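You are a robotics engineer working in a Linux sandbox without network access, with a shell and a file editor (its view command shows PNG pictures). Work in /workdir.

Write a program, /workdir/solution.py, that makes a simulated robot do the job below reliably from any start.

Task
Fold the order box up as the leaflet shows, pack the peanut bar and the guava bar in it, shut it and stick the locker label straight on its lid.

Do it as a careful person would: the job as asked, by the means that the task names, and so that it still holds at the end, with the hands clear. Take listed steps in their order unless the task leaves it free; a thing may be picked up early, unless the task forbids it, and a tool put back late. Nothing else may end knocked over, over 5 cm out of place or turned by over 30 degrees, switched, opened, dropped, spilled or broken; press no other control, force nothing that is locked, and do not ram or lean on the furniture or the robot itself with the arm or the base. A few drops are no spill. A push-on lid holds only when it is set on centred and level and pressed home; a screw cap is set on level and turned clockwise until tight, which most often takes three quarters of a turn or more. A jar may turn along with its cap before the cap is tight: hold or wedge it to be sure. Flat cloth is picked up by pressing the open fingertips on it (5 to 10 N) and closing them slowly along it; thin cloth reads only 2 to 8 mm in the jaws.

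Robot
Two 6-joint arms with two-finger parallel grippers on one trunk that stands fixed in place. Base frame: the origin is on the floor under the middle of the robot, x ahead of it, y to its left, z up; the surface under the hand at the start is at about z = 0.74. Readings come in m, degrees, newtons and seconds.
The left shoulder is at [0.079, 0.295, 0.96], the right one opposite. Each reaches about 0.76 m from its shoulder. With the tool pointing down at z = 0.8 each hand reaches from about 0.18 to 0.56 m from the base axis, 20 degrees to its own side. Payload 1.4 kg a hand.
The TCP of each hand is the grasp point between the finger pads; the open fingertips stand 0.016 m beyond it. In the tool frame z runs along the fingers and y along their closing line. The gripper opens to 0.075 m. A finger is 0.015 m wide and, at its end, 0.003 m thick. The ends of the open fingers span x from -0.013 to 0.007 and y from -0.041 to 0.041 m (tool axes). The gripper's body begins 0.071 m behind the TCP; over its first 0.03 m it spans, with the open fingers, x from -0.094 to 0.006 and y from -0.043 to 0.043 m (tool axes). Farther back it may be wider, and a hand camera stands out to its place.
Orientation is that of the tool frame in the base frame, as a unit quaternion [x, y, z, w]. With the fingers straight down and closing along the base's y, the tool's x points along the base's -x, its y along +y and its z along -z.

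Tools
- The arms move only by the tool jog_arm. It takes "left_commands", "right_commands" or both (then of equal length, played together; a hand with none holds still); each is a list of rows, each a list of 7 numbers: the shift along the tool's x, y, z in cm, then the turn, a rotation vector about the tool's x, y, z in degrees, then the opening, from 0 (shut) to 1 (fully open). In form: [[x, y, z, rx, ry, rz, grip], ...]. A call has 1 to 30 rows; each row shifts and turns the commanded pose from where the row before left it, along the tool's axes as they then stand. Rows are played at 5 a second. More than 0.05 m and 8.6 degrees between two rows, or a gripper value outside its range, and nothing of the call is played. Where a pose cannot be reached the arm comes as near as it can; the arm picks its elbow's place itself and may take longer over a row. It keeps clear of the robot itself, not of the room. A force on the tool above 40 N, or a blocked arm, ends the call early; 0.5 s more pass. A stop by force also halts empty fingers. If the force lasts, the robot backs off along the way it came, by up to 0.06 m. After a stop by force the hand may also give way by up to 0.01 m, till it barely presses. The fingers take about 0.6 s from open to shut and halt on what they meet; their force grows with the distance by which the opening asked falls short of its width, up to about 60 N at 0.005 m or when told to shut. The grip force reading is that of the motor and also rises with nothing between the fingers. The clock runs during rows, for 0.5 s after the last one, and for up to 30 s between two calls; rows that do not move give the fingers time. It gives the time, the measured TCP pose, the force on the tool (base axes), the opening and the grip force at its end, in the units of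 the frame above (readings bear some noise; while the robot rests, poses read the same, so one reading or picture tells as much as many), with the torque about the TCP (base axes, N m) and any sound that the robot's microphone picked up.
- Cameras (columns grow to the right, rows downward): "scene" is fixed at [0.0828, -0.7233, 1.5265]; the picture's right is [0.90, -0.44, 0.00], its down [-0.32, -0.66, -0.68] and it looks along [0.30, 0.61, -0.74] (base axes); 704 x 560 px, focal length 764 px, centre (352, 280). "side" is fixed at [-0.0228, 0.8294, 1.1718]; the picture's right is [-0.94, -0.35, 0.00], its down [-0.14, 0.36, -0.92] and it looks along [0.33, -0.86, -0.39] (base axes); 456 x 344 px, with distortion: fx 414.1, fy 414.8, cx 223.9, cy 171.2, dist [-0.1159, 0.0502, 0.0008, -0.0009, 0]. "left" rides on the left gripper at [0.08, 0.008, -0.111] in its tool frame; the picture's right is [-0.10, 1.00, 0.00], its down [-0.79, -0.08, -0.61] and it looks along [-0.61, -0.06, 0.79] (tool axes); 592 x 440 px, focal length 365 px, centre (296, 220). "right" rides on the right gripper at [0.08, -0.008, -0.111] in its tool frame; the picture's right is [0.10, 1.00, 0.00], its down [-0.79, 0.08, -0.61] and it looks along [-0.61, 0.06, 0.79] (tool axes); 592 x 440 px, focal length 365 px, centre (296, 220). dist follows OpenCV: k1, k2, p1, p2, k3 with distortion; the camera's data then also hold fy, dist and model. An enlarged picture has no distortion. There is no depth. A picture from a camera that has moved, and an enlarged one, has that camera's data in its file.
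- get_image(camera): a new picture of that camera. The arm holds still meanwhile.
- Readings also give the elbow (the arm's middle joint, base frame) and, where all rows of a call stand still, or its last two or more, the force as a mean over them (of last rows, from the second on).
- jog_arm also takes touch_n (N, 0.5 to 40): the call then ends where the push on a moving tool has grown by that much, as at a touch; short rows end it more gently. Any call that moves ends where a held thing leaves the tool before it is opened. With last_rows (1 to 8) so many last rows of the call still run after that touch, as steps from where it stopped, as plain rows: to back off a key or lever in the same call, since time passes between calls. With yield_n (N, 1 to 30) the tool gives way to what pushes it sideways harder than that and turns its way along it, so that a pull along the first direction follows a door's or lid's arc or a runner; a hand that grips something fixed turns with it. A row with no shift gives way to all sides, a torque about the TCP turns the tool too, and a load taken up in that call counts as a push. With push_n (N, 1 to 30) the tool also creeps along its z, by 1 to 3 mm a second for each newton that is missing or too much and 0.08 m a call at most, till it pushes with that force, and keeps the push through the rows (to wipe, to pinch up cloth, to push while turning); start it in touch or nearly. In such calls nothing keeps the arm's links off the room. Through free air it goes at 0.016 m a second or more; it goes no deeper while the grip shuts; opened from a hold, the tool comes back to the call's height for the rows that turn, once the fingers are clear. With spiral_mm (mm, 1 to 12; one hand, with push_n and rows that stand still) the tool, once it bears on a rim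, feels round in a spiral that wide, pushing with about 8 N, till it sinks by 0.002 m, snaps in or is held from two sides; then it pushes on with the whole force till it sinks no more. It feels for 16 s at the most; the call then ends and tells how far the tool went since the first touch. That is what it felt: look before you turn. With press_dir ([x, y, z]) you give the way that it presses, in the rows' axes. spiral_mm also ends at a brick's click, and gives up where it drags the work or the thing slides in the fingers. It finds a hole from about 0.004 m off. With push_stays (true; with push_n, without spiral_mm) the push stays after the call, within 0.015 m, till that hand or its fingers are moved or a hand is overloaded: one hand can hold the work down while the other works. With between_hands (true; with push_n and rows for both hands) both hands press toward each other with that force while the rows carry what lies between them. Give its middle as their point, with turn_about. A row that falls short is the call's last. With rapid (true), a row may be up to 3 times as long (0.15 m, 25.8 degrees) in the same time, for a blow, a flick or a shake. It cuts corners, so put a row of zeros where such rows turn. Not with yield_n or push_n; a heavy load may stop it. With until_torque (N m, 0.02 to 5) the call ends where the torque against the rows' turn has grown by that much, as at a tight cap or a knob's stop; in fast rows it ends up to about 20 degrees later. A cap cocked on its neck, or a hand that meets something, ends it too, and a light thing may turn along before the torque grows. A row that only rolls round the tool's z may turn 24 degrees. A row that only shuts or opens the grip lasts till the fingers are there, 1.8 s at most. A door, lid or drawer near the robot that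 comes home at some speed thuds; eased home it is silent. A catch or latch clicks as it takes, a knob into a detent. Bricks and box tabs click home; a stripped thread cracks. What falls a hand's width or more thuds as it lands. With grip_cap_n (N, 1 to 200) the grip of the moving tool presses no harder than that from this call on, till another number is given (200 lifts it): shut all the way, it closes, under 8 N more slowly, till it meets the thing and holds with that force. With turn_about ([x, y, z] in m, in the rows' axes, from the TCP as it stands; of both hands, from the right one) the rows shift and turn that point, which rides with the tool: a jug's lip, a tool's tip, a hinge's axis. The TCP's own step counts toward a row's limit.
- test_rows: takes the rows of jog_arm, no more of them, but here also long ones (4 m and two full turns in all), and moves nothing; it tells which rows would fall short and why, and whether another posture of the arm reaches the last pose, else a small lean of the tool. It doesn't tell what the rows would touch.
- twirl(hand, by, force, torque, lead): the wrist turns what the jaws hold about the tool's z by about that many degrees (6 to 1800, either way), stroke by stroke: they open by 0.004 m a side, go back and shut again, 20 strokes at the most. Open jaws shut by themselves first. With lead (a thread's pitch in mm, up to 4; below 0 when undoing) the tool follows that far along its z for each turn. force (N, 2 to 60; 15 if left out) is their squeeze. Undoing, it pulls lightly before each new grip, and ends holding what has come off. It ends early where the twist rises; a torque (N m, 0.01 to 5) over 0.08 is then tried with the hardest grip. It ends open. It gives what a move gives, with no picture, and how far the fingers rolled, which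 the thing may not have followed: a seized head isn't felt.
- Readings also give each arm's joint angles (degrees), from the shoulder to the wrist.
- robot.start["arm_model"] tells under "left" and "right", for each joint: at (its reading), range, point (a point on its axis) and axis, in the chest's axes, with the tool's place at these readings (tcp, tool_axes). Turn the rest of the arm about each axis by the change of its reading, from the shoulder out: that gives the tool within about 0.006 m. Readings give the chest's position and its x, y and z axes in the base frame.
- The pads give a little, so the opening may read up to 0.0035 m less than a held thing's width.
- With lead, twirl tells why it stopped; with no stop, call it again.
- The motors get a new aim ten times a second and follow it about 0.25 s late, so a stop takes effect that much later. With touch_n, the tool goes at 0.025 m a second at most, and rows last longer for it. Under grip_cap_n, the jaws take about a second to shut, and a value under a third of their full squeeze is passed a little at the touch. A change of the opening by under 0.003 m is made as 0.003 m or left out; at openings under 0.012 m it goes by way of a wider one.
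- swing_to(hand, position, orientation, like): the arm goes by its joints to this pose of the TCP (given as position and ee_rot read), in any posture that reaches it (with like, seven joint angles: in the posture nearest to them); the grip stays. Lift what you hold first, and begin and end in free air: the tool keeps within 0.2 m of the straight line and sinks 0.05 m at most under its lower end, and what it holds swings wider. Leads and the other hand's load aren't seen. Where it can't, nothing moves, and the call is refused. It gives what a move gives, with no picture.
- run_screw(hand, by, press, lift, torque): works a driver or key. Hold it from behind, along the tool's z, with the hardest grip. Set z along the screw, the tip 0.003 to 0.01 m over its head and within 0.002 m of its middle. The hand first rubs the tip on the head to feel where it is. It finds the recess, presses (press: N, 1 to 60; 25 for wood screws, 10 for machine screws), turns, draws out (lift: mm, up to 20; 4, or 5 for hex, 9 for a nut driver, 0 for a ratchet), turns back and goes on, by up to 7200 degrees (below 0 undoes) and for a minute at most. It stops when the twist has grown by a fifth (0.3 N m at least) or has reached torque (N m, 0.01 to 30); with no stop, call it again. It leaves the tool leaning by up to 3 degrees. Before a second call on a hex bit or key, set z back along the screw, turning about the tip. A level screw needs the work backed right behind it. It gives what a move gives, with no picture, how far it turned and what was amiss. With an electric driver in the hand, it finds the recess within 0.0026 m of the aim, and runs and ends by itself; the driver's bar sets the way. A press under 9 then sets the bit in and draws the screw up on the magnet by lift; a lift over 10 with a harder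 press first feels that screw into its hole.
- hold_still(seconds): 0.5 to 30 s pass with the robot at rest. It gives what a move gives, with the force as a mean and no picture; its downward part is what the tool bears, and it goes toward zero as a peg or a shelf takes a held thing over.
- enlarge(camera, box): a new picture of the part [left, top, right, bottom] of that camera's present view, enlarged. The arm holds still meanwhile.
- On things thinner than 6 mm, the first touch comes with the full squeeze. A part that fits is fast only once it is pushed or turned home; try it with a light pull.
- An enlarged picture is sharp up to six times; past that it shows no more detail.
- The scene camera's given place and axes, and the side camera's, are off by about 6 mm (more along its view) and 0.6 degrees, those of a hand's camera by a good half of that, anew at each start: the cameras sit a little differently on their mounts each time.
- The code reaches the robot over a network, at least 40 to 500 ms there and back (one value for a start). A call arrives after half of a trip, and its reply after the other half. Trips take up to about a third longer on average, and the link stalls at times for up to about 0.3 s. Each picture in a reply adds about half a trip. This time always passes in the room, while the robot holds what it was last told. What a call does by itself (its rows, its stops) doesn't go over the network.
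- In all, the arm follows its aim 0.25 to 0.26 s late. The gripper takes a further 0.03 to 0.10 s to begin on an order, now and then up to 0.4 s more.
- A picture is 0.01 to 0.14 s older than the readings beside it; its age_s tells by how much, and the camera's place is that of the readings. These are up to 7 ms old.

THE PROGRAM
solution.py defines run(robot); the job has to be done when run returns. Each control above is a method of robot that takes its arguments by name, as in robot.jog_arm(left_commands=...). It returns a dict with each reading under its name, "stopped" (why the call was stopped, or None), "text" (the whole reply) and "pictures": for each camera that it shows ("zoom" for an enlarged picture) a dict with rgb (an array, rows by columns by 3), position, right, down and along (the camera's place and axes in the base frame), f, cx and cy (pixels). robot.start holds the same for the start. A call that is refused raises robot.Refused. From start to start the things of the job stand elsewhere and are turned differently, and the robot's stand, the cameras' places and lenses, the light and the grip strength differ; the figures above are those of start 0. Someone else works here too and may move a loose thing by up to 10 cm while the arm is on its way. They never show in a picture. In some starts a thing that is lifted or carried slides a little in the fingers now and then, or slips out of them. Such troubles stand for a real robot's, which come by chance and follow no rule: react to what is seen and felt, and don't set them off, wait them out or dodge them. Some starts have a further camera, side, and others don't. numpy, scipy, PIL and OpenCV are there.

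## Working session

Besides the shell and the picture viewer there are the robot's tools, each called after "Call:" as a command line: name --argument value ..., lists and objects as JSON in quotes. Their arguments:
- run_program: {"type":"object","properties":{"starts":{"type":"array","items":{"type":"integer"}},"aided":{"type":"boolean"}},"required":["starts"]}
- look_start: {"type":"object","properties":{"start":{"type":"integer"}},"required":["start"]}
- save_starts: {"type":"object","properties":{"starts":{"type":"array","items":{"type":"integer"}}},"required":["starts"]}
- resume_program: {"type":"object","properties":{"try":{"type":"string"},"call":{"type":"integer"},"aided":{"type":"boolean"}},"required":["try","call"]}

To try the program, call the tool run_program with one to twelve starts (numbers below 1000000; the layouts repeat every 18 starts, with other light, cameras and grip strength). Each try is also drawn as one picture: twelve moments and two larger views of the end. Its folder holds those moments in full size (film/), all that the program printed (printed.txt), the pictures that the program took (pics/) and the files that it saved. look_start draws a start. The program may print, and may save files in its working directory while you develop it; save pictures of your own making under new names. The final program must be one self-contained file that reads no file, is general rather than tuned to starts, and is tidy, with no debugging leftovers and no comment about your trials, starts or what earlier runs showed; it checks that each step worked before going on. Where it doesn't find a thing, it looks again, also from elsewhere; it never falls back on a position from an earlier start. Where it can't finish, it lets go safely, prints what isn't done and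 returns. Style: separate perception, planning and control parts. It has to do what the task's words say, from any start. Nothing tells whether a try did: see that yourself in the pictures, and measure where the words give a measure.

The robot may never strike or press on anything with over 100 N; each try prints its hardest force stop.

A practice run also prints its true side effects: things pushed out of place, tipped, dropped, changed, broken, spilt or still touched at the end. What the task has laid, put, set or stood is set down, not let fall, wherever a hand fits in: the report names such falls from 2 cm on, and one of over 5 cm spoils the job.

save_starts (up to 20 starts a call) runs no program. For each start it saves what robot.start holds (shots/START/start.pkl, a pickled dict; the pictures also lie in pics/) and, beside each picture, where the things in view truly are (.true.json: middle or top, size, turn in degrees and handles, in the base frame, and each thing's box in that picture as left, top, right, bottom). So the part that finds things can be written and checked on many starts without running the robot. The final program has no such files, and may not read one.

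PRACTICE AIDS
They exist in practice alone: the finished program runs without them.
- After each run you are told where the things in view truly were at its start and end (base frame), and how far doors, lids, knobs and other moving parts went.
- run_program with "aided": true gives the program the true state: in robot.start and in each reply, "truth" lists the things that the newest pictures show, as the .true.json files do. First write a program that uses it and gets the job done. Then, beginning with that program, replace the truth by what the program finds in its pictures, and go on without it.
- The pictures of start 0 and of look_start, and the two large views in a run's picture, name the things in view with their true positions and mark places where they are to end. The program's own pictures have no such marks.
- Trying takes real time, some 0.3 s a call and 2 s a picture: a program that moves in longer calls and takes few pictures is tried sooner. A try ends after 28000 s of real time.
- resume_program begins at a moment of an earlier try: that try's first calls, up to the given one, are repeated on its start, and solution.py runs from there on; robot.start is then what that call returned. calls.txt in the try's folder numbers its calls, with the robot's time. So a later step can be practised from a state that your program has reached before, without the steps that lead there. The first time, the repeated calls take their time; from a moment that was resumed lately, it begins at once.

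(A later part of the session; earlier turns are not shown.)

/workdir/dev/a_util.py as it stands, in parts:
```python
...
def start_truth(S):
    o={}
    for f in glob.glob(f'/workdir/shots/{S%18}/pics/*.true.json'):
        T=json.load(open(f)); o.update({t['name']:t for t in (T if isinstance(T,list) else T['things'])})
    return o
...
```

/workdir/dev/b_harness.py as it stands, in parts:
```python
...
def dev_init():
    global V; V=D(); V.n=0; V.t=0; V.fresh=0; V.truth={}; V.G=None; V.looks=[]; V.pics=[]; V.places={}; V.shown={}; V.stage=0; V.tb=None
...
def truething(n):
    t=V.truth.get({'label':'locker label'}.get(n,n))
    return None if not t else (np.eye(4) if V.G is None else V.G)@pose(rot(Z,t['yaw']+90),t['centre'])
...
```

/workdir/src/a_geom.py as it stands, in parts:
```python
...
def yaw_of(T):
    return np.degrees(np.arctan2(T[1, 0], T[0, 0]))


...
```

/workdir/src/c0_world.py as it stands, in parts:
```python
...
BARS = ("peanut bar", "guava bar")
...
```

```bash
cd /workdir; grep -h "moved at" runs/14[0-2]_*/log.txt | head
```

```text
(no output)
```

```bash
cd /workdir && cat off.py dryall.sh tmp/dryall.py bd.sh tr.sh; cat src/f3_places.py
```

```text
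# offline: python3 off.py script.py  (runs script inside the namespace of the current sources)
import sys,os,types,glob; src=open(sys.argv[1]).read() if len(sys.argv)>1 and sys.argv[1]!='-' else sys.stdin.read(); os.chdir('/workdir/tmp'); sys.path.insert(0,'/workdir')
m=types.ModuleType('sol'); sys.modules['sol']=m; G=m.__dict__
for f in sorted(glob.glob('/workdir/src/*.py'))+sorted(glob.glob('/workdir/dev/*.py')): exec(compile(open(f).read(),f,'exec'),G)
G['DRY']=True; G['ROBOT']=object(); G['ARGS']=sys.argv[2:]; exec(src,G)
cd /workdir; export MALLOC_MMAP_THRESHOLD_=1000000000 MALLOC_TRIM_THRESHOLD_=1000000000 OMP_NUM_THREADS=1 OPENBLAS_NUM_THREADS=1; (python3 off.py tmp/dryall.py ${1:-0 1 2 3 4 5 6 7 8} > tmp/d1.txt &  python3 off.py tmp/dryall.py ${2:-9 10 11 12 13 14 15 16 17} > tmp/d2.txt; wait); cat tmp/d1.txt tmp/d2.txt
for S in map(int,ARGS):
    try: dry(S,False)
    except Exception as e: OUT.append('EXC '+repr(e)+str(traceback.extract_tb(e.__traceback__)[-1]))
    open(f'dry{S}.txt','w').write('\n'.join(OUT)); o=[]
    for l in OUT:
        c=re.search(r' c(\d+\.\d)',l)
        if (c and float(c[1])>4.5 or re.search('FAIL|WAY|why|EXC',l)) and l not in o: o.append(l)
    print(f'S{S} shifts',sum('bar_shifts' in l for l in OUT),'boxto',sum('BOXTO' in l for l in OUT),'slides',sum('slide_blank L' in l for l in OUT),OUT[-1]+''.join('\n  '+l[:150] for l in o[:4]),flush=True)
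#!/bin/bash
# dev build: bd.sh "OVERRIDE=True; RESUME=[('085_4',3,5),...]" [extra.py]   (run, from stage, stop stage)
cd /workdir; echo "$1" > tmp/cfg.py; ./build.sh src/*.py dev/*.py tmp/cfg.py $2
python3 - <<P
exec(open('tmp/cfg.py').read())
for r in globals().get('RESUME',[]):
    d='runs/'+r[0].replace('_','_start'); print(d[5:],r[1],[l.split()[0] for l in open(d+'/log.txt') if f'== {r[1]} ' in l])
P
./bd.sh "TRIES=3; TRACE={4:'lbe back',5:'lfe front',12:'lo lt li',13:'ro rt ri',16:'tuck lid',17:'lw lid',18:'rw lid',19:'lid tuck'}; $1" $2
RIM = EDGES[EDGES[:, 6] > 0][::4, :3]  # points round the flat blank
NEAR_RIM = RIM[RIM[:, 0] < 0.115]  # those that stay low once the lid is up
BLANK_MIDDLE = pose(p=(0.05, 0.0, 0.0))


def lying(x, y, yaw=0.0, height=CARD / 2):
    return pose(rot(Z, yaw), (x, y, TABLE + height))


def rim_gaps(block, boxes, rim=RIM):
    return block.gaps((apply(np.array(boxes), rim), 0.0)).min(axis=-1)


def blank_costs(world, boxes, berth):
    """How near the flat blank comes, in each of these poses, to what stands on the table for good."""
    blocks = [block for name, block in world.blocks().items() if name not in BARS] + [SHELF]
    return sum(crowding(rim_gaps(block, boxes), berth) for block in blocks)


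def work_place(world):
    """Where both hands can get at the box from all sides. While the lid lies back, it needs room before the leaflet."""
    xs, ys = np.arange(0.352, 0.39, 0.004), np.arange(0.03, 0.108, 0.005)
    boxes = np.array([lying(x, y) for x, y in product(xs, ys)])
    is_open, blocks = world.angles["back"] < 60, world.blocks()
    costs = ((((0.374 if is_open else 0.386, 0.03) - boxes[:, :2, 3]) / (0.02, 0.05)) ** 2).sum(axis=1)
    costs += 14 * crowding(rim_gaps(blocks["feeder"], boxes, NEAR_RIM), 0.1)
    if is_open and "leaflet" in blocks:
        costs += crowding(rim_gaps(blocks["leaflet"], boxes), 0.04) + 300 * np.maximum(0, -rim_gaps(blocks["leaflet"], boxes))
    return boxes[costs.argmin()]


def first_place_costs(world, boxes):
    """How ill each pose of the flat blank suits the first fold, for which a finger needs table before its front edge."""
    boxes, goal = np.array(boxes), work_place(world)
    front = apply(boxes, np.array([[-0.1153, -0.06, 0], [-0.1153, 0.06, 0]]))[..., 0]
    yaws = np.array([yaw_of(box) for box in boxes])
    return ((((boxes - goal)[:, :2, 3] / [0.07, 0.05]) ** 2).sum(axis=1) + (yaws / 16) ** 2 + 4 * blank_costs(world, boxes, 0.015)
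            + 6 * crowding(front.mean(axis=1) - world.table_edge, 0.042) + 60 * crowding(front.max(axis=1) - SHELF_FRONT, 0.075))


def first_places(world):
    """The poses of the flat blank that promise most for the first fold, the best first."""
    boxes = [lying(*place) for place in product(np.arange(0.3, 0.47, 0.008), np.arange(-0.03, 0.16, 0.03), range(-24, 25, 8))]
    return [boxes[i] for i in np.argsort(first_place_costs(world, boxes))[:60]]


def blank_course(world, goal):
    """Poses through which the flat blank slides to the goal."""
    start, goal = world.box @ BLANK_MIDDLE, goal @ BLANK_MIDDLE
    distance, angle = gap(start, goal)
    shares, courses = np.linspace(0, 1, int(max(distance / 0.02, angle / 8)) + 2)[1:], []
    for detour in product(np.arange(-0.06, 0.07, 0.02), repeat=2):
        course = [shifted(blend(start, goal, s), sin(180 * s) * np.r_[detour, 0]) @ inv(BLANK_MIDDLE) for s in shares]
        courses.append((blank_costs(world, course, 0.02).sum() + 10 * np.hypot(*detour), course))
    return min(courses, key=lambda entry: entry[0])[1]


def slides(world, course, side):
    """Ways for one hand to press on its own end of the blank, where that lies flat, and to take it through these poses."""
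    moves, press, boxes = [], 6.0, np.array([world.box] + course)
    spots = [(0, 185), (0, 122), (35, 185), (-35, 185)] + [(-86, 60), (-85, 115), (85, 115), (170, 55), (250, 30)] * int(world.angles["front"] < 5)
    spots += [(u, -v) for u, v in spots]
    for spot, heading, lean in product(spots, (-40, 0, 40), product((0, -20, -35), (0, 20))):
        points = apply(boxes, np.array([*spot, 1.5]) * MM)
        aside = (SIGN[side] * (points - (boxes @ BLANK_MIDDLE)[:, :3, 3])[:, 1]).min()
        if aside > 0.07 and points[:, 0].min() > world.table_edge + 0.03:
            tips = standing(hand(heading, (lean[0], SIGN[side] * lean[1])), points)
            steps = [Step(shifted(tips[0], 0.04 * Z)), Step(shifted(tips[0], 0.005 * Z)), Step(tips[0], push=-press * Z, pace=0.003)]
            steps += [Step(tip, push=press * (0.38 * unit(way) - Z)) for tip, way in zip(tips[1:], np.diff(points, axis=0))]
            steps += [steps[-1], Step(tips[-1], push=-press * Z), Step(tips[-1]), Step(shifted(tips[-1], 0.04 * Z))]
            moves.append(Move(side, steps, (np.hypot(*lean) / 45) ** 2 + (heading / 120) ** 2 + 0.1 / aside, (spot, heading, lean)))
    return moves


def box_returns(world, goal):
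    """Ways to pinch the front wall, once that is up, and to take the box to the goal."""
    hinge, angle, moves = Hinge(world, "front"), world.angles["front"], []
    for side, flip, slant, along in product(SIDES, (1, -1), (-20, 0, 20, 40), (38, -38)):
        tip = pose(astride(hinge, angle, flip, SIGN[side] * slant), hinge.point(along, 38, angle))
        boxes = [blend(world.box, goal, share) for share in span(0, 1, 0.3)]
        steps = [Step(drawn_back(tip, 0.05), 0.034), Step(tip, 0.034, exact=True), Step(tip, squeeze=25.0)]
        steps += [Step(box @ inv(world.box) @ tip, box=box) for box in boxes]
        last = steps[-1]
        steps += [replace(last, exact=True), replace(last, opening=0.034, squeeze=FULL_GRIP), Step(drawn_back(last.tip, 0.05), 0.034, box=goal)]
        moves.append(Move(side, steps, (slant / 50) ** 2, (flip, slant, along)))
    return moves


def box_places(world):
    """Poses round the work place in which the box stands clear of all else."""
    work, rim = work_place(world), apply(inv(world.box), world.corners())
    boxes = [slid(work, way) for way in product((-20, 0, 20), (-30, 0, 30), (-12, 0, 12)) if any(way)]
    room = np.min([rim_gaps(block, boxes, rim) for block in world.blocks().values()], axis=0)
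    return [work] + [box for box, free in zip(boxes, room) if free > 0.015 and box[0, 3] > world.table_edge + 0.075]


def cost_at(planner, box, moves, touched, holds=None):
    """How hard the best of these moves would be with the box in another pose, and how far that is from its work place."""
    world, by = copy(planner.world), box @ inv(planner.world.box)
    world.box, (distance, angle) = box, gap(box, work_place(world))
    moves = [replace(move, steps=moved(move.steps, by)) for move in moves]
    return Planner(world, planner.arms).least_cost(moves, touched, holds and holds(world)) + (distance / 0.04) ** 2 + (angle / 15) ** 2


def needed_room(world, course):
    """Points of the table that the box passes on its course and that the fingers need round it afterward."""
    work = work_place(world)
    boxes = course + [blend(course[-1], work, s) for s in (0.5, 1.0)]
    margins = grid(np.linspace(-0.07, 0.09, 6), np.linspace(-0.26, 0.26, 15), 0.0).reshape(-1, 3)
    return np.vstack([apply(np.array(boxes), RIM).reshape(-1, 3), apply(work, margins)])


def bar_room(bar, points):
    return Block(bar, BAR / 2).gaps((points, 0.0)).min()


def bar_rests(world, name, points):
    """Free places for a bar on its own side of the box, clear of these points; each comes with its cost, the cheapest first."""
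    bar, others = world.bars[name], [block for other, block in world.blocks().items() if other != name]
    outline, goals = grid(np.linspace(-0.06, 0.05, 6), np.linspace(-0.04, 0.04, 4), 0.0).reshape(-1, 3), []
    farthest = max(0.52, *(abs(place[1, 3]) for place in world.bars.values()))
    for x, y in product(np.arange(max(0.32, world.table_edge + 0.07), 0.63, 0.03), np.arange(0.24, farthest, 0.025)):
        goal = lying(x, np.sign(bar[1, 3]) * y, 0, BAR[2] / 2)
        room = min([bar_room(goal, points)] + [rim_gaps(block, [goal], outline)[0] - block.berth for block in others])
        if room > 0.012:
            goals.append((crowding(room, 0.04) + 4 * gap(goal, bar)[0] + 3 * np.hypot(x - 0.44, y - 0.33), goal))
    return sorted(goals, key=lambda entry: entry[0])
```

```bash
cd /workdir
ls dev; grep -n "def dry" -A45 dev/*.py | cut -c1-260 | head -90; cat src/c0_world.py
```

```text
a_util.py
b_harness.py
c_replay.py
d_tests.py
dev/b_harness.py:231:def dry(S,show=True,edge=None):
dev/b_harness.py-232-    global JOB,expect,ROBOT; dev_init(); OUT.clear(); ROBOT=R=D(); R.start=pickle.load(open(f'/workdir/shots/{S}/start.pkl','rb')); R.Refused=KeyError
dev/b_harness.py-233-    job=JOB=Job(R); w=job.world; V.truth={k:dict(v,n=0) for k,v in start_truth(S).items()}; w.box=truebox(w)[0]
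dev/b_harness.py-234-    w.bars={n:truething(n) for n in BARS}; w.label=truething('label'); w.table_edge,w.leaflet=pickle.load(open('/workdir/tmp/lay.pkl','rb'))[S]
dev/b_harness.py-235-    job.surveyed=True; V.stage=1; expect=lambda c,o:None; job.hands.park(*SIDES)
dev/b_harness.py-236-    try: stages_loop(job)
dev/b_harness.py-237-    except Failure as e: log('EXC',e)
dev/b_harness.py-238-    log('t=%.0f calls %d'%(V.t,V.n))
dev/b_harness.py-239-    if show: print('\n'.join(OUT))
# ----------------------------------------------------------------------------------------------
# The work place
# ----------------------------------------------------------------------------------------------

BARS = ("peanut bar", "guava bar")
BAR = np.array([0.085, 0.052, 0.017])
FEEDER = np.array([0.143, 0.12, 0.075])  # with the label that stands out from it
LEAFLET_LEAN = 25
SHELF_FRONT, SHELF_TOP = 0.15, 0.894  # both arms stand on this shelf


class Failure(Exception):
    """A step that didn't work or can't be made."""


class FellShort(Failure):
    """A move that the robot cut short to keep clear of itself."""


@dataclass
class Block:
    frame: np.ndarray
    half: np.ndarray
    berth: float = 0.025  # the room that an arm should leave to it
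    weight: float = 4.0

    def gaps(self, balls):
        local = np.abs(apply(inv(self.frame).astype(np.float32), balls[0])) - np.float32(self.half)
        x, y, z = np.moveaxis(local, -1, 0)
        outside = np.sqrt(np.maximum(x, 0) ** 2 + np.maximum(y, 0) ** 2 + np.maximum(z, 0) ** 2)
        return outside + np.minimum(np.maximum(np.maximum(x, y), z), 0) - balls[1]


class World:
    """What is known of the work place."""

    crease_strength = 0.9  # N m for each metre of crease

    def __init__(self):
        self.box = None
        self.angles = dict.fromkeys(PANELS, 0.0)
        self.worked = {}  # the creases that have been bent since they were last seen, with the range of that
        self.fast = set()  # and those that can't move any more
        self.bars = {}  # the poses of those that aren't packed
        self.carried = None
        self.label = None  # its pose on the feeder, with x toward the feeder
        self.leaflet = None
        self.table_edge = None

    def blocks(self):
        """The things that stand in an arm's way, apart from the box."""
        blocks = {name: Block(bar, BAR / 2, 0.012, 2.0) for name, bar in self.bars.items() if name != self.carried}
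        if self.label is not None:
            blocks["feeder"] = Block(self.label @ pose(p=(0.048, 0, -FEEDER[2] / 2)), FEEDER / 2)
        if self.leaflet is not None:
            blocks["leaflet"] = Block(self.leaflet @ pose(rot(Y, LEAFLET_LEAN)) @ pose(p=(0.05, 0, 0.15)), np.array([0.05, 0.215, 0.16]))
        return blocks

    def bend(self, angles):
        for name, angle in angles.items():
            passed = [angle, self.angles[name], *self.worked.get(name, ())]
            self.angles[name], self.worked[name] = angle, (min(passed), max(passed))

    @property
    def is_flat(self):
        return not self.worked and not any(self.angles.values())

    @property
    def levelled(self):
        """The creases that move when the bottom is pressed down; the weight of the lid may have tipped it up."""
        return {"bottom": 0.0, "back": self.angles["back"] + self.angles["bottom"]} if self.angles["bottom"] > 4 else {}

    def frames(self, **moved):
        return panel_frames({**self.angles, **moved}, self.box)

    def corners(self):
        return np.vstack([apply(frame, PANELS[name].outline) for name, frame in self.frames().items()])
```

```bash
cd /workdir && python3 - <<'E'
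import json,glob
for s in range(18):
    fs=glob.glob(f'shots/{s}/**/*.true.json',recursive=True)
    seen={}
    for f in fs:
        d=json.load(open(f))
        L=d if isinstance(d,list) else d.get('things',d)
        for t in L:
            n=t.get('name')
            if 'bar' in n or 'candy' in n: seen[n]=t
    print(s,[(n[:14],[round(x*1000) for x in (t.get('middle') or t.get('top'))[:2]],round(t.get('turn',0))) for n,t in sorted(seen.items())])
E
ls runs/137_start231 | head -20
```

```text
calls.txt
film
film.png
pics
printed.txt
solution.pyTraceback (most recent call last):
  File "<stdin>", line 11, in <module>
TypeError: 'NoneType' object is not subscriptable
```

```bash
cd /workdir && sed -n 150,240p dev/b_harness.py | cut -c1-330; cat > tmp/bars.py <<'E'
for S in range(18):
    dev_init(); V.truth={k:dict(v,n=0) for k,v in start_truth(S).items()}
    te,lf=pickle.load(open('/workdir/tmp/lay.pkl','rb'))[S]
    print(S,[(n[0],np.round(truething(n)[:2,3]*1000).astype(int).tolist(),round(yaw_of(truething(n)))) for n in BARS],'edge %.3f'%te,'leaflet',None if lf is None else np.round(lf[:2,3]*1000).astype(int).tolist())
E
python3 off.py tmp/bars.py
```

```text
        if c!='can_pack': why(s,moves)
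        raise
    if c!='can_pack': log(' #',c,explain(s,m,touched))
    return m
@patch(Planner,'best_beside')
def _(old,s,moves,touched,other,*a):
    m=old(s,moves,touched,other,*a)
    if caller() not in('make_way','withdraw'): log(' #  beside',explain(s,m,touched))
    elif np.linalg.norm((m.steps[0].tip[:3,3]-MIDDLE)[:2])>.4: log(' #  far rest',m.side,'%.1f'%m.cost)
    return m
@patch(Eyes,'held_strip')
def _(old,s,g,m):
    if DRY:
        o=s.hands.planner.best_beside(s._overviews(g[:3,3],g[:3,2]),(),m,.06); s.hands.travel(o.side,o.steps[0].tip,WIDEST); log('   view',rr(unit((o.steps[0].tip@s.body.arms[o.side].model.mount-g)[:3,3])@g[:3,:3],2)); return g
    r=old(s,g,m); t=V.truth['locker label']; T=truething('label'); L=g@STRIP_TO_LABEL; F=pose(rot(Z,yawof(L)),L[:3,3]); loc=lambda p:rr(apply(inv(F),p)*1e3)
    log('   held true',loc(T[:3,3]),'yaw %.1f tilt %d'%(wrap(yawof(T)-yawof(F),180),t['tilt']),'seen',None if r is None else loc((r@STRIP_TO_LABEL)[:3,3])+' yaw/roll'+rr(np.degrees((inv(F)@r)[[0,2],1])*[-1,1],1)); return r
@patch(Eyes,'label_on')
def _(old,s,lid): return lid if DRY else old(s,lid)
@patch(Planner,'best_with_hold')
def _(old,s,moves,touched,holds):
    if caller()=='least_cost': return old(s,moves,touched,holds)
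    try: m,h=old(s,moves,touched,holds)
    except Failure: why(s,moves); raise
    log(' #',caller(),explain(s,m,touched,h),'| hold','same' if JOB.hands.has_hold(h) else explain(s,replace(h,steps=h.steps[-1:]),h.pinches)); return m,h
@patch(Planner,'way')
def _(old,s,side,*a,**k):
    r=old(s,side,*a,**k)
    if r[1]>4:
        A=s.arms[side]; O=s.arms[OTHER[side]]; b=arm_balls(A.chain,r[0],a[1]); g,_=s.gaps(b,Step(None),()); g['ARM']=ball_gaps(b,arm_balls(O.chain,O.true_joints,O.opening)); g['OWN']=s.own_room(side,r[0],a[1])
        log('   WAY',side,'%.1f'%r[1],sys._getframe(4).f_code.co_name,*(f'{ab(n)}:{v.min()*1e3:.0f}@{v.argmin()}' for n,v in g.items() if v.min()<(.02 if n.isupper() else .008)))
    return r
@patch(Hands,'lead')
def _(old,s,side,steps):
    W=WATCH.get(V.stage)
    if DRY or not W or len(steps)<W.get('min',8): return old(s,side,steps)
    for i,st in enumerate(steps):
        old(s,side,[st]); a=s.arms[side]
        for c in W.get('cams',['scene']): JOB.eyes.view(c,around(a.tip[:3,3],W.get('r',.07)) if c not in SIDES else None)
        B,A=trueangles(s.world)
        log(f'     {i}',' '.join(f'{ab(n)}={A[n]:.0f}' for n in W['names'] if n in A),'tip',rr(apply(inv(s.world.box),a.tip[:3,3])*1e3),'e',rr((a.tip-a.aim)[:3,3]*1e3),'f',rr(a.exerted(),1),'o%.0f'%(a.opening*1e3),'' if B is None else 'B'+dpose(V.G@B,s.world.box)+' t%d'%V.truth['order box']['tilt'])
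@patch(Job,'take_box_to')
def _(old,s,g):
    if gap(g,s.world.box)[0]>.01 or gap(g,s.world.box)[1]>4: log('   BOXTO',bstr(g))
    return old(s,g)
class Pk(pickle.Pickler):
    def persistent_id(s,o):
        if isinstance(o,type) and globals().get(o.__name__) is o and o.__module__==Body.__module__: return o.__name__
        if o is ROBOT: return 'ROBOT'
class Uk(pickle.Unpickler):
    def persistent_load(s,i): return globals()[i]
def logged(act):
    def f():
        try: act()
        except Failure as e: log('  FAIL',e,[x.name for x in traceback.extract_tb(e.__traceback__) if x.name not in('f','_','<lambda>','expect')]); raise
    return f
def stages_loop(job):
    global TRIES
    st=job.stages()
    while V.stage<len(st) and V.stage!=STOP:
        what,act,done=st[V.stage]
        if not DRY: L,V.looks=V.looks,[]; Pk(open(f'ck_{V.stage}.pkl','wb')).dump((job,V)); V.looks=L
        log(f'== {V.stage} {what}'+('' if DRY else f' (real {time.time()-T0:.0f} cpu {time.process_time():.0f})'))
        job.attempt(logged(act),done); V.stage+=1
def final():
    for c in JOB.eyes.fixed: JOB.eyes.view(c,around(JOB.world.box[:3,3]+.04*Z,.12))
    B,A=trueangles(JOB.world); L=V.truth['locker label']
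    return 'label '+rr(apply(inv(B),L['centre'])*1e3)+' yaw %.0f tilt %d'%(wrap(L['yaw']+90-yawof(B),180),L['tilt'])+''.join(f' {ab(n)}={A[n]:.0f}' for n in A if abs(A[n]-90)>2.5 and n!='bottom')
def refresh(j):
    b=j.hands.body; b.robot=D(); b.robot.start={'pictures':j.eyes.first}; j.hands.rests={s:j.hands._rests(s) for s in SIDES}; b.robot=ROBOT; j.__dict__.setdefault('label_taken',False); j.hands.__dict__.setdefault('last_way',(None,None)); j.planner.setbacks=[]; j.world.worked=conv(j.world.worked,j.world.angles)
def run(robot):
    global ROBOT,JOB,V,T0,STOP; ROBOT=robot; dev_init(); T0=time.time()
    try:
        if RESUME:
            C=[(Uk(open('/workdir/runs/%s/ck_%d.pkl'%(r[0].replace('_','_start'),r[1]),'rb')).load(),r) for r in RESUME]
            (JOB,V),r=min(C,key=lambda c:abs(c[0][1].t-robot.start['t'])+100*sum(np.abs((a.reading@TIP_TO_TCP)[:3,3]-robot.start.get(s+'_position',0)).sum() for s,a in c[0][0].hands.arms.items())); refresh(JOB); log('resumed',r,robot.start['t'])
            if len(r)>2: STOP=r[2]
        else: note(robot.start); JOB=Job(robot)
        globals().get('main',stages_loop)(JOB); log('DONE' if STOP is None else 'STOPPED')
    except Exception as e: log('EXC',repr(e),[(f.name,f.lineno) for f in traceback.extract_tb(e.__traceback__) if f.name not in('f','_','<lambda>')][2:])
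    if V.stage>19 and SHUT and V.G is not None: log('FINAL',final())
    log(f'end real {time.time()-T0:.0f} cpu {time.process_time():.0f} pics {len(V.pics)}'); pickle.dump(dict(looks=V.looks,pics=V.pics,places=V.places),open('looks.pkl','wb'))
def dry(S,show=True,edge=None):
    global JOB,expect,ROBOT; dev_init(); OUT.clear(); ROBOT=R=D(); R.start=pickle.load(open(f'/workdir/shots/{S}/start.pkl','rb')); R.Refused=KeyError
    job=JOB=Job(R); w=job.world; V.truth={k:dict(v,n=0) for k,v in start_truth(S).items()}; w.box=truebox(w)[0]
    w.bars={n:truething(n) for n in BARS}; w.label=truething('label'); w.table_edge,w.leaflet=pickle.load(open('/workdir/tmp/lay.pkl','rb'))[S]
    job.surveyed=True; V.stage=1; expect=lambda c,o:None; job.hands.park(*SIDES)
    try: stages_loop(job)
    except Failure as e: log('EXC',e)
    log('t=%.0f calls %d'%(V.t,V.n))
    if show: print('\n'.join(OUT))
0 [('p', [411, 255], 102), ('g', [297, 344], -67)] edge 0.146 leaflet [659, -111]
1 [('p', [433, 394], 35), ('g', [231, 493], 59)] edge 0.146 leaflet [610, 219]
2 [('p', [351, 287], -18), ('g', [509, 317], -115)] edge 0.224 leaflet [702, -35]
3 [('p', [354, 493], 143), ('g', [563, 324], 80)] edge 0.200 leaflet [711, 107]
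4 [('p', [580, 353], -147), ('g', [319, 309], -165)] edge 0.238 leaflet [711, 3]
5 [('p', [304, 381], 62), ('g', [400, 425], -86)] edge 0.146 leaflet [658, 149]
6 [('p', [291, 340], -31), ('g', [489, 389], 110)] edge 0.146 leaflet [688, 45]
7 [('p', [368, 250], -103), ('g', [535, 125], 24)] edge 0.238 leaflet [739, -58]
8 [('p', [293, 349], 66), ('g', [476, 243], 147)] edge 0.146 leaflet [594, 50]
9 [('p', [357, 291], -142), ('g', [491, 350], -44)] edge 0.170 leaflet [625, -76]
10 [('p', [372, 364], -46), ('g', [349, 477], 28)] edge 0.146 leaflet [702, 1]
11 [('p', [548, 399], 144), ('g', [569, 546], 53)] edge 0.282 leaflet [789, 99]
12 [('p', [453, 428], 162), ('g', [572, 396], 115)] edge 0.286 leaflet [800, 99]
13 [('p', [315, 206], 34), ('g', [545, 93], -20)] edge 0.226 leaflet [698, -98]
14 [('p', [453, 456], -122), ('g', [662, 250], 160)] edge 0.282 leaflet [785, 3]
15 [('p', [443, 366], -87), ('g', [641, 304], 91)] edge 0.292 leaflet [783, 162]
16 [('p', [290, 287], -56), ('g', [431, 333], -40)] edge 0.146 leaflet [599, 37]
17 [('p', [217, 393], -170), ('g', [435, 340], 109)] edge 0.146 leaflet [665, 182]
```

```bash
cd /workdir && cat src/f0_poses.py && cat src/d_plan.py
```

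```text
DOWN = np.diag([-1.0, 1.0, -1.0])


def hand(heading, lean=(0.0, 0.0)):
    """A hand's orientation: its body lies toward the heading from its fingers, and its wrist
    leans by so many degrees toward x and y."""
    return rotvec(np.radians([-lean[1], lean[0], 0.0])) @ rot(Z, heading) @ DOWN


def leans(*sizes, count=8):
    return [size * np.array([cos(a), sin(a)]) for size in sizes for a in np.arange(count if size else 1) * 360 / count]


def standing(R, point, opening=0.0):
    """The tip pose above a point at which the lowest corner of the fingers is at its height."""
    return pose(R, point + Z * (max(-0.006 * R[2, 0], 0.006 * R[2, 0]) + (opening / 2 + 0.003) * abs(R[2, 1])))
# ==============================================================================================
# PLANNING: the room that arms and things take up, and the choice among ways to make a move
# ==============================================================================================

def chain_of_balls(a, b, count):
    return np.linspace(a, b, count) / 1000


FINGER_BALLS = np.vstack([chain_of_balls((3, 1.5, 12, 3), (0, 3, -10, 6), 3),
                          chain_of_balls((-3, 1.5, 12, 3), (-17, 3, -11, 6), 3),
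                          chain_of_balls((-2, 5, -22, 8), (-7, 12, -52, 13), 3),
                          chain_of_balls((-22, 5, -23, 8), (-42, 10, -52, 13), 3),
                          chain_of_balls((-25, 12, -54, 13), (-58, 12, -60, 13), 2),
                          chain_of_balls((2, 19, -69, 10), (-87, 19, -66, 13), 2)])
HAND_BALLS = np.vstack([chain_of_balls((x, -30, -77, 17), (x, 30, -77, 17), 3) for x in (-80, -44, -9)]
                       + [chain_of_balls((-44, 0, -105, 32), (-44, 0, -180, 32), 4),
                          chain_of_balls((-80, 0, -100, 15), (-80, 0, -100, 15), 1),
                          chain_of_balls((0, 0, -122, 9), (65, 0, -122, 9), 5)])
CAMERA_BALL = np.array([0.088, 0.009, -0.122, 0.019])
LINK_BALLS = {3: np.vstack([chain_of_balls((74, 0, 58, 34), (74, 0, 76, 34), 2),
                            chain_of_balls((7, 0, 0, 50), (52, 0, 70, 32), 3)]),
              2: chain_of_balls((58, 0, 59, 36), (247, 0, 64, 46), 6),
              1: chain_of_balls((0, 0, 140, 45), (-10, 0, 305, 80), 4)}
FINGERS = 2 * len(FINGER_BALLS)  # the first balls of an arm cover its fingers,
FINGER_ENDS = 12  # and the first of those the fingers' ends
HAND = FINGERS + len(HAND_BALLS) + 1


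def arm_balls(chain, q, opening):
    """The middles and radii of balls that cover an arm, for any number of postures."""
    frames = chain.frames(q)
    mirror = np.tile([[1, 1, 1, 1], [1, -1, 1, 1]], (len(FINGER_BALLS), 1))
    hand = np.vstack([np.repeat(FINGER_BALLS, 2, axis=0) * mirror, HAND_BALLS, CAMERA_BALL * [1, SIGN[chain.side], 1, 1]])
    spread = np.zeros((HAND, 3))
    spread[:FINGERS, 1] = mirror[:, 1] / 2
    middles = [apply(frames[-1] @ TIP_TO_TCP, hand[:, :3] + np.asarray(opening)[..., None, None] * spread)]
    middles += [apply(frames[link], balls[:, :3]) for link, balls in LINK_BALLS.items()]
    radii = np.concatenate([hand[:, 3]] + [balls[:, 3] for balls in LINK_BALLS.values()])
    return np.concatenate(middles, axis=-2).astype(np.float32), radii.astype(np.float32)


def ball_gaps(a, b):
    """For each posture in a, the least room between its balls and any of those in b."""
    here, there = a[0].reshape(-1, 3), b[0].reshape(-1, 3)
    squares = (here ** 2).sum(1)[:, None] + (there ** 2).sum(1) - 2 * here @ there.T
    room = (np.sqrt(np.abs(squares)) - np.resize(b[1], len(there))).min(axis=1)
    return (room.reshape(a[0].shape[:-1]) - a[1]).min(axis=-1)


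SHELF = Block(pose(p=(SHELF_FRONT - 0.12, 0.0, SHELF_TOP - 0.1)), np.array([0.12, 0.49, 0.1]), 0.03, 6.0)
SHOULDERS = {side: Block(pose(p=ARM_BASE[side] + [0.01, 0, -0.01]), np.array([0.05, 0.05, 0.06]), 0.03, 6.0)
             for side in SIDES}
ARM_BERTH = 0.035
TOO_CRAMPED = 20.0  # the cost from which on a move isn't made
STAND_ROOM, ARM_ROOM = 0.012, 0.006  # nearer to its stand or to the other arm than this, the robot cuts a move short


def panel_block(name, frame):
    outline = PANELS[name].outline
    low, high = outline.min(axis=0), outline.max(axis=0)
    if name.endswith("wing"):
        low = low + [0.015, 0, 0]
    weight = {"ear": 0.7, "tuck": 1.0, "wing": 4.0}.get(name.split()[-1], 1.5)
    return Block(frame @ pose(p=(low + high) / 2), (high - low) / 2 + [0, 0, CARD / 2], 0.012, weight)


def crowding(room, berth):
    return np.maximum(0, 1 - room / berth) ** 2


@dataclass
class Step:
    """A waypoint of the fingertips."""
    tip: np.ndarray
    opening: float = 0.0
    push: np.ndarray = field(default_factory=lambda: np.zeros(3))  # the force that they exert there
    angles: dict = field(default_factory=dict)  # the creases that have moved by then
    pace: float = 0.008  # the way covered in one row
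    exact: bool = False  # whether the arm is trimmed onto this step before it goes on
    dwell: float = 0.0  # the seconds for which it then waits, so that a crease sets
    tracked: bool = False  # whether what the load takes from this step is made up in the next
    squeeze: float = 0.0  # if given, the fingers take their opening at rest, and from then on grip no harder than this
    check: bool = False  # whether the move goes on from here only once the outcome has been checked
    box: np.ndarray = None  # where the box is by then, if it is taken along


@dataclass
class Move:
    side: str
    steps: list
    cost: float = 0.0
    variant: object = None  # what sets it apart from the other ways to do the same
    pinches: list = None  # the panels between the fingers of a hand that holds the box


def moved(steps, by):
    return [replace(step, tip=by @ step.tip, push=by[:3, :3] @ step.push) for step in steps]


def columns(steps):
    """The tip poses, openings and pushes of these steps."""
    return [np.array([getattr(step, part) for step in steps]) for part in ("tip", "opening", "push")]


class Planner:
    def __init__(self, world, arms):
        self.world, self.arms = world, arms
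        self.random = np.random.default_rng(0)
        self.setbacks = []  # the side and variant of each move that has failed at the present stage

    def obstacles(self, step):
        world = self.world
        blocks = dict(world.blocks(), shelf=SHELF)
        if world.box is not None:
            frames = panel_frames({**world.angles, **step.angles}, world.box if step.box is None else step.box)
            blocks.update({name: panel_block(name, frame) for name, frame in frames.items()})
        return blocks

    def gaps(self, balls, step, touched):
        """The room that each posture leaves to each obstacle at a step. Fingers may meet the touched ones,
        and their ends may come close to whatever lies flat."""
        gaps = {"table": (balls[0][..., FINGER_ENDS:, 2] - balls[1][FINGER_ENDS:]).min(axis=-1) - TABLE}
        blocks = {"table": Block(np.eye(4), np.zeros(3), 0.012)}
        for name, block in self.obstacles(step).items():
            flat = block.frame[2, 3] + np.abs(block.frame[2, :3]) @ block.half < TABLE + 0.006
            if not flat:
                blocks[name] = block
                gaps[name] = block.gaps(balls)[..., FINGER_ENDS if touched is None else FINGERS * (name in touched):].min(axis=-1)
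        return gaps, blocks

    def as_read(self, side, q, pushes=None):
        """The joint angles that the robot reads in true postures, or that it is asked for to push there."""
        lead = 0.0 if pushes is None else np.einsum("...i,...ij", pushes, AS_BUILT[side].give(q))
        return q - self.arms[side].model.offsets + lead

    def own_room(self, side, q, openings, pushes=None):
        """The room between each posture and the robot's stand, as the robot itself reckons it."""
        balls = arm_balls(AS_BUILT[side], self.as_read(side, q, pushes), openings)
        return np.minimum(SHELF.gaps(balls).min(axis=-1), SHOULDERS[side].gaps(balls)[..., :HAND].min(axis=-1))

    def costs(self, side, tips, openings, pushes, steps, touched):
        """How cramped each row of tip poses is, apart from the other arm; and its joint angles."""
        chain = self.arms[side].chain
        q = chain.inverse(tips)
        margin = np.minimum(joint_margin(self.as_read(side, q)), joint_margin(self.as_read(side, q, pushes)) + 3).min(axis=1)
        leaps = np.nan_to_num(np.abs(np.diff(q, axis=1)))[:, [not step.check for step in steps[:q.shape[1] - 1]]]
        steady = leaps.max(axis=(1, 2), initial=0) < 120
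        able = np.flatnonzero((margin > 0) & steady)
        costs = np.full(len(tips), np.inf)
        if len(able):
            openings = np.broadcast_to(openings, q.shape[:2])[able]
            middles, radii = arm_balls(chain, q[able], openings)
            worst = {}
            for i, step in enumerate(steps):
                gaps, blocks = self.gaps((middles[:, min(i, middles.shape[1] - 1)], radii), step, touched)
                for name, block in blocks.items():
                    worst[name] = np.maximum(worst.get(name, 0), block.weight * crowding(gaps[name], block.berth))
            own = self.own_room(side, q[able], openings, pushes[able]).min(axis=1)
            total = sum(worst.values()) + 1.5 * crowding(margin[able], 12.0) + 6 * crowding(own, 0.025)
            costs[able] = np.where(own > STAND_ROOM, total, np.inf)
        return costs, q

    def ranked(self, moves, touched):
        """The moves that can be made, cheapest first, each with its joint angles."""
        found = []
        for side in SIDES:
            own = [move for move in moves if move.side == side]
            if own:
                tips, openings, pushes = map(np.array, zip(*(columns(move.steps) for move in own)))
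                costs, q = self.costs(side, tips, openings, pushes, own[0].steps, touched)
                costs += [self.setbacks.count((side, move.variant)) for move in own]
                found += [(replace(m, cost=m.cost + c), j) for m, c, j in zip(own, costs, q) if np.isfinite(c)]
        if not found:
            raise Failure("no arm reaches there")
        return sorted(found, key=lambda entry: entry[0].cost)

    def between_arms(self, side, q, openings, other_q, other_openings, pushes=None, other_pushes=None, berth=ARM_BERTH):
        """The cost of each posture of one arm beside all the given postures of the other."""
        other = OTHER[side]
        true = ball_gaps(arm_balls(self.arms[side].chain, q, openings),
                         arm_balls(self.arms[other].chain, other_q, other_openings))
        read = ball_gaps(arm_balls(AS_BUILT[side], self.as_read(side, q), openings),
                         arm_balls(AS_BUILT[other], self.as_read(other, other_q), other_openings))
        if pushes is not None:
            read = np.minimum(read, ball_gaps(arm_balls(AS_BUILT[side], self.as_read(side, q, pushes), openings),
                                              arm_balls(AS_BUILT[other], self.as_read(other, other_q, other_pushes), other_openings)))
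        return 6 * crowding(np.minimum(true, read), berth) + 20 * (read < ARM_ROOM)

    def best(self, moves, touched, limit=TOO_CRAMPED):
        move = self.ranked(moves, touched)[0][0]
        if move.cost > limit:
            raise Failure("there is no room for the hand")
        return move

    def least_cost(self, moves, touched, holds=None):
        try:
            return (self.best_with_hold(moves, touched, holds) if holds else self.ranked(moves, touched)[0])[0].cost
        except Failure:
            return np.inf

    def best_beside(self, moves, touched, other, berth=ARM_BERTH):
        """The best move that keeps clear of the other hand's."""
        tips, spans, forces = columns(other.steps)
        other_q, best = self.arms[other.side].chain.inverse(tips), None
        for move, q in self.ranked(moves, touched)[:150]:
            if best and move.cost >= best.cost:
                break
            _, openings, pushes = columns(move.steps)
            cost = move.cost + self.between_arms(move.side, q, openings, other_q, spans, pushes, forces, berth).max()
            if best is None or cost < best.cost:
                best = replace(move, cost=cost)
        return best

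    def best_with_hold(self, moves, touched, holds):
        """The best move together with a way for the other hand to hold the box down meanwhile."""
        ranked, least, best = self.ranked(moves, touched), TOO_CRAMPED, None
        for side in sorted(SIDES, key=lambda side: side != ranked[0][0].side):
            own = [entry for entry in ranked if entry[0].side == side and entry[0].cost < least][:25]
            options = [hold for hold in holds if hold.side != side]
            if not own or not options:
                continue
            states = options[0].steps[-1:] + [step for step in own[0][0].steps if step.angles and step.box is None]
            tips, spans, pushes = columns([hold.steps[-1] for hold in options])
            costs, q = self.costs(OTHER[side], tips[:, None], spans[:, None], pushes[:, None], states, options[0].pinches)
            costs += [hold.cost for hold in options]
            for move, joints in own:
                twist = np.max([np.abs(np.cross(step.tip[:3, 3] - tips[:, :3, 3], step.push)[:, 2]) for step in move.steps], 0)
                totals, (_, openings, forces) = move.cost + costs + (twist / (0.35 + 3 * spans)) ** 4, columns(move.steps)
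                for batch in np.array_split(np.argsort(totals)[:150], 15):
                    batch = batch[totals[batch] < least]
                    if not len(batch):
                        break
                    total = totals[batch] + self.between_arms(OTHER[side], q[batch, 0], spans[batch], joints, openings, pushes[0], forces)
                    if total.min() < least:
                        least, best = total.min(), (replace(move, cost=total.min()), options[batch[total.argmin()]])
        if best is None:
            raise Failure("the box can't be held there")
        return best

    def way(self, side, goal, opening, load=None):
        """Tip poses that lead through free air from where the arm is aimed to the goal."""
        arm, other = self.arms[side], self.arms[OTHER[side]]
        ends = arm.chain.inverse(np.array([arm.aim, goal]))
        if np.isnan(ends).any():
            raise Failure("out of the arm's reach")
        s = np.linspace(0, 1, 25)[:, None]
        bends = np.hstack([6.75 * s * (1 - s) ** 2, 6.75 * s ** 2 * (1 - s)])
        straight = arm.chain.forward(ends[0] + s * (ends[1] - ends[0]))
        length = np.linalg.norm(np.diff(straight[:, :3, 3], axis=0), axis=1).sum()
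        best, reach = (np.inf, np.zeros((2, 3)), None), min(0.06, 0.01 + length / 3)
        detours = np.array([[Z * a, Z * b] for a, b in ((0, 0), (1, 1), (2, 0.3), (0.3, 2), (2, 2))]) * reach * 0.6
        for tolerated in [0.4] * 4 + [2.0] * 8:
            q = arm.chain.inverse(shifted(straight, bends @ detours))
            for detour, path in zip(detours, q):
                cost = 4 * np.linalg.norm(detour, axis=1).sum()
                if cost < best[0] and joint_margin(self.as_read(side, path[2:-2])).min() > -2:
                    cost += self._way_cost(side, path[1:-1], opening, other, load)
                    best = min(best, (cost, detour, path), key=lambda entry: entry[0])
            if best[0] - 4 * np.linalg.norm(best[1], axis=1).sum() < tolerated:
                break
            detours = best[1] + reach * self.random.normal(size=(14, 2, 3)) * 0.7
        if best[2] is None:
            raise Failure("no free way for the arm")
        return best[2], best[0]

    def _way_cost(self, side, path, opening, other, load):
        chain = self.arms[side].chain
        balls = arm_balls(chain, path, opening)
        if load is not None:
            balls = (np.concatenate([balls[0], apply(chain.forward(path), load[:, :3])], axis=1),
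                     np.concatenate([balls[1], load[:, 3]]))
        gaps, blocks = self.gaps(balls, Step(None), ())
        gaps["table"] = balls[0][..., 2].min(axis=-1) - TABLE - 0.012
        costs = sum(2 * block.weight * crowding(gaps[name], block.berth + 0.006) for name, block in blocks.items())
        costs += 10 * crowding(self.own_room(side, path, opening), 0.03)
        return (costs + self.between_arms(side, path, opening, other.true_joints, other.opening)).sum() / 2
```

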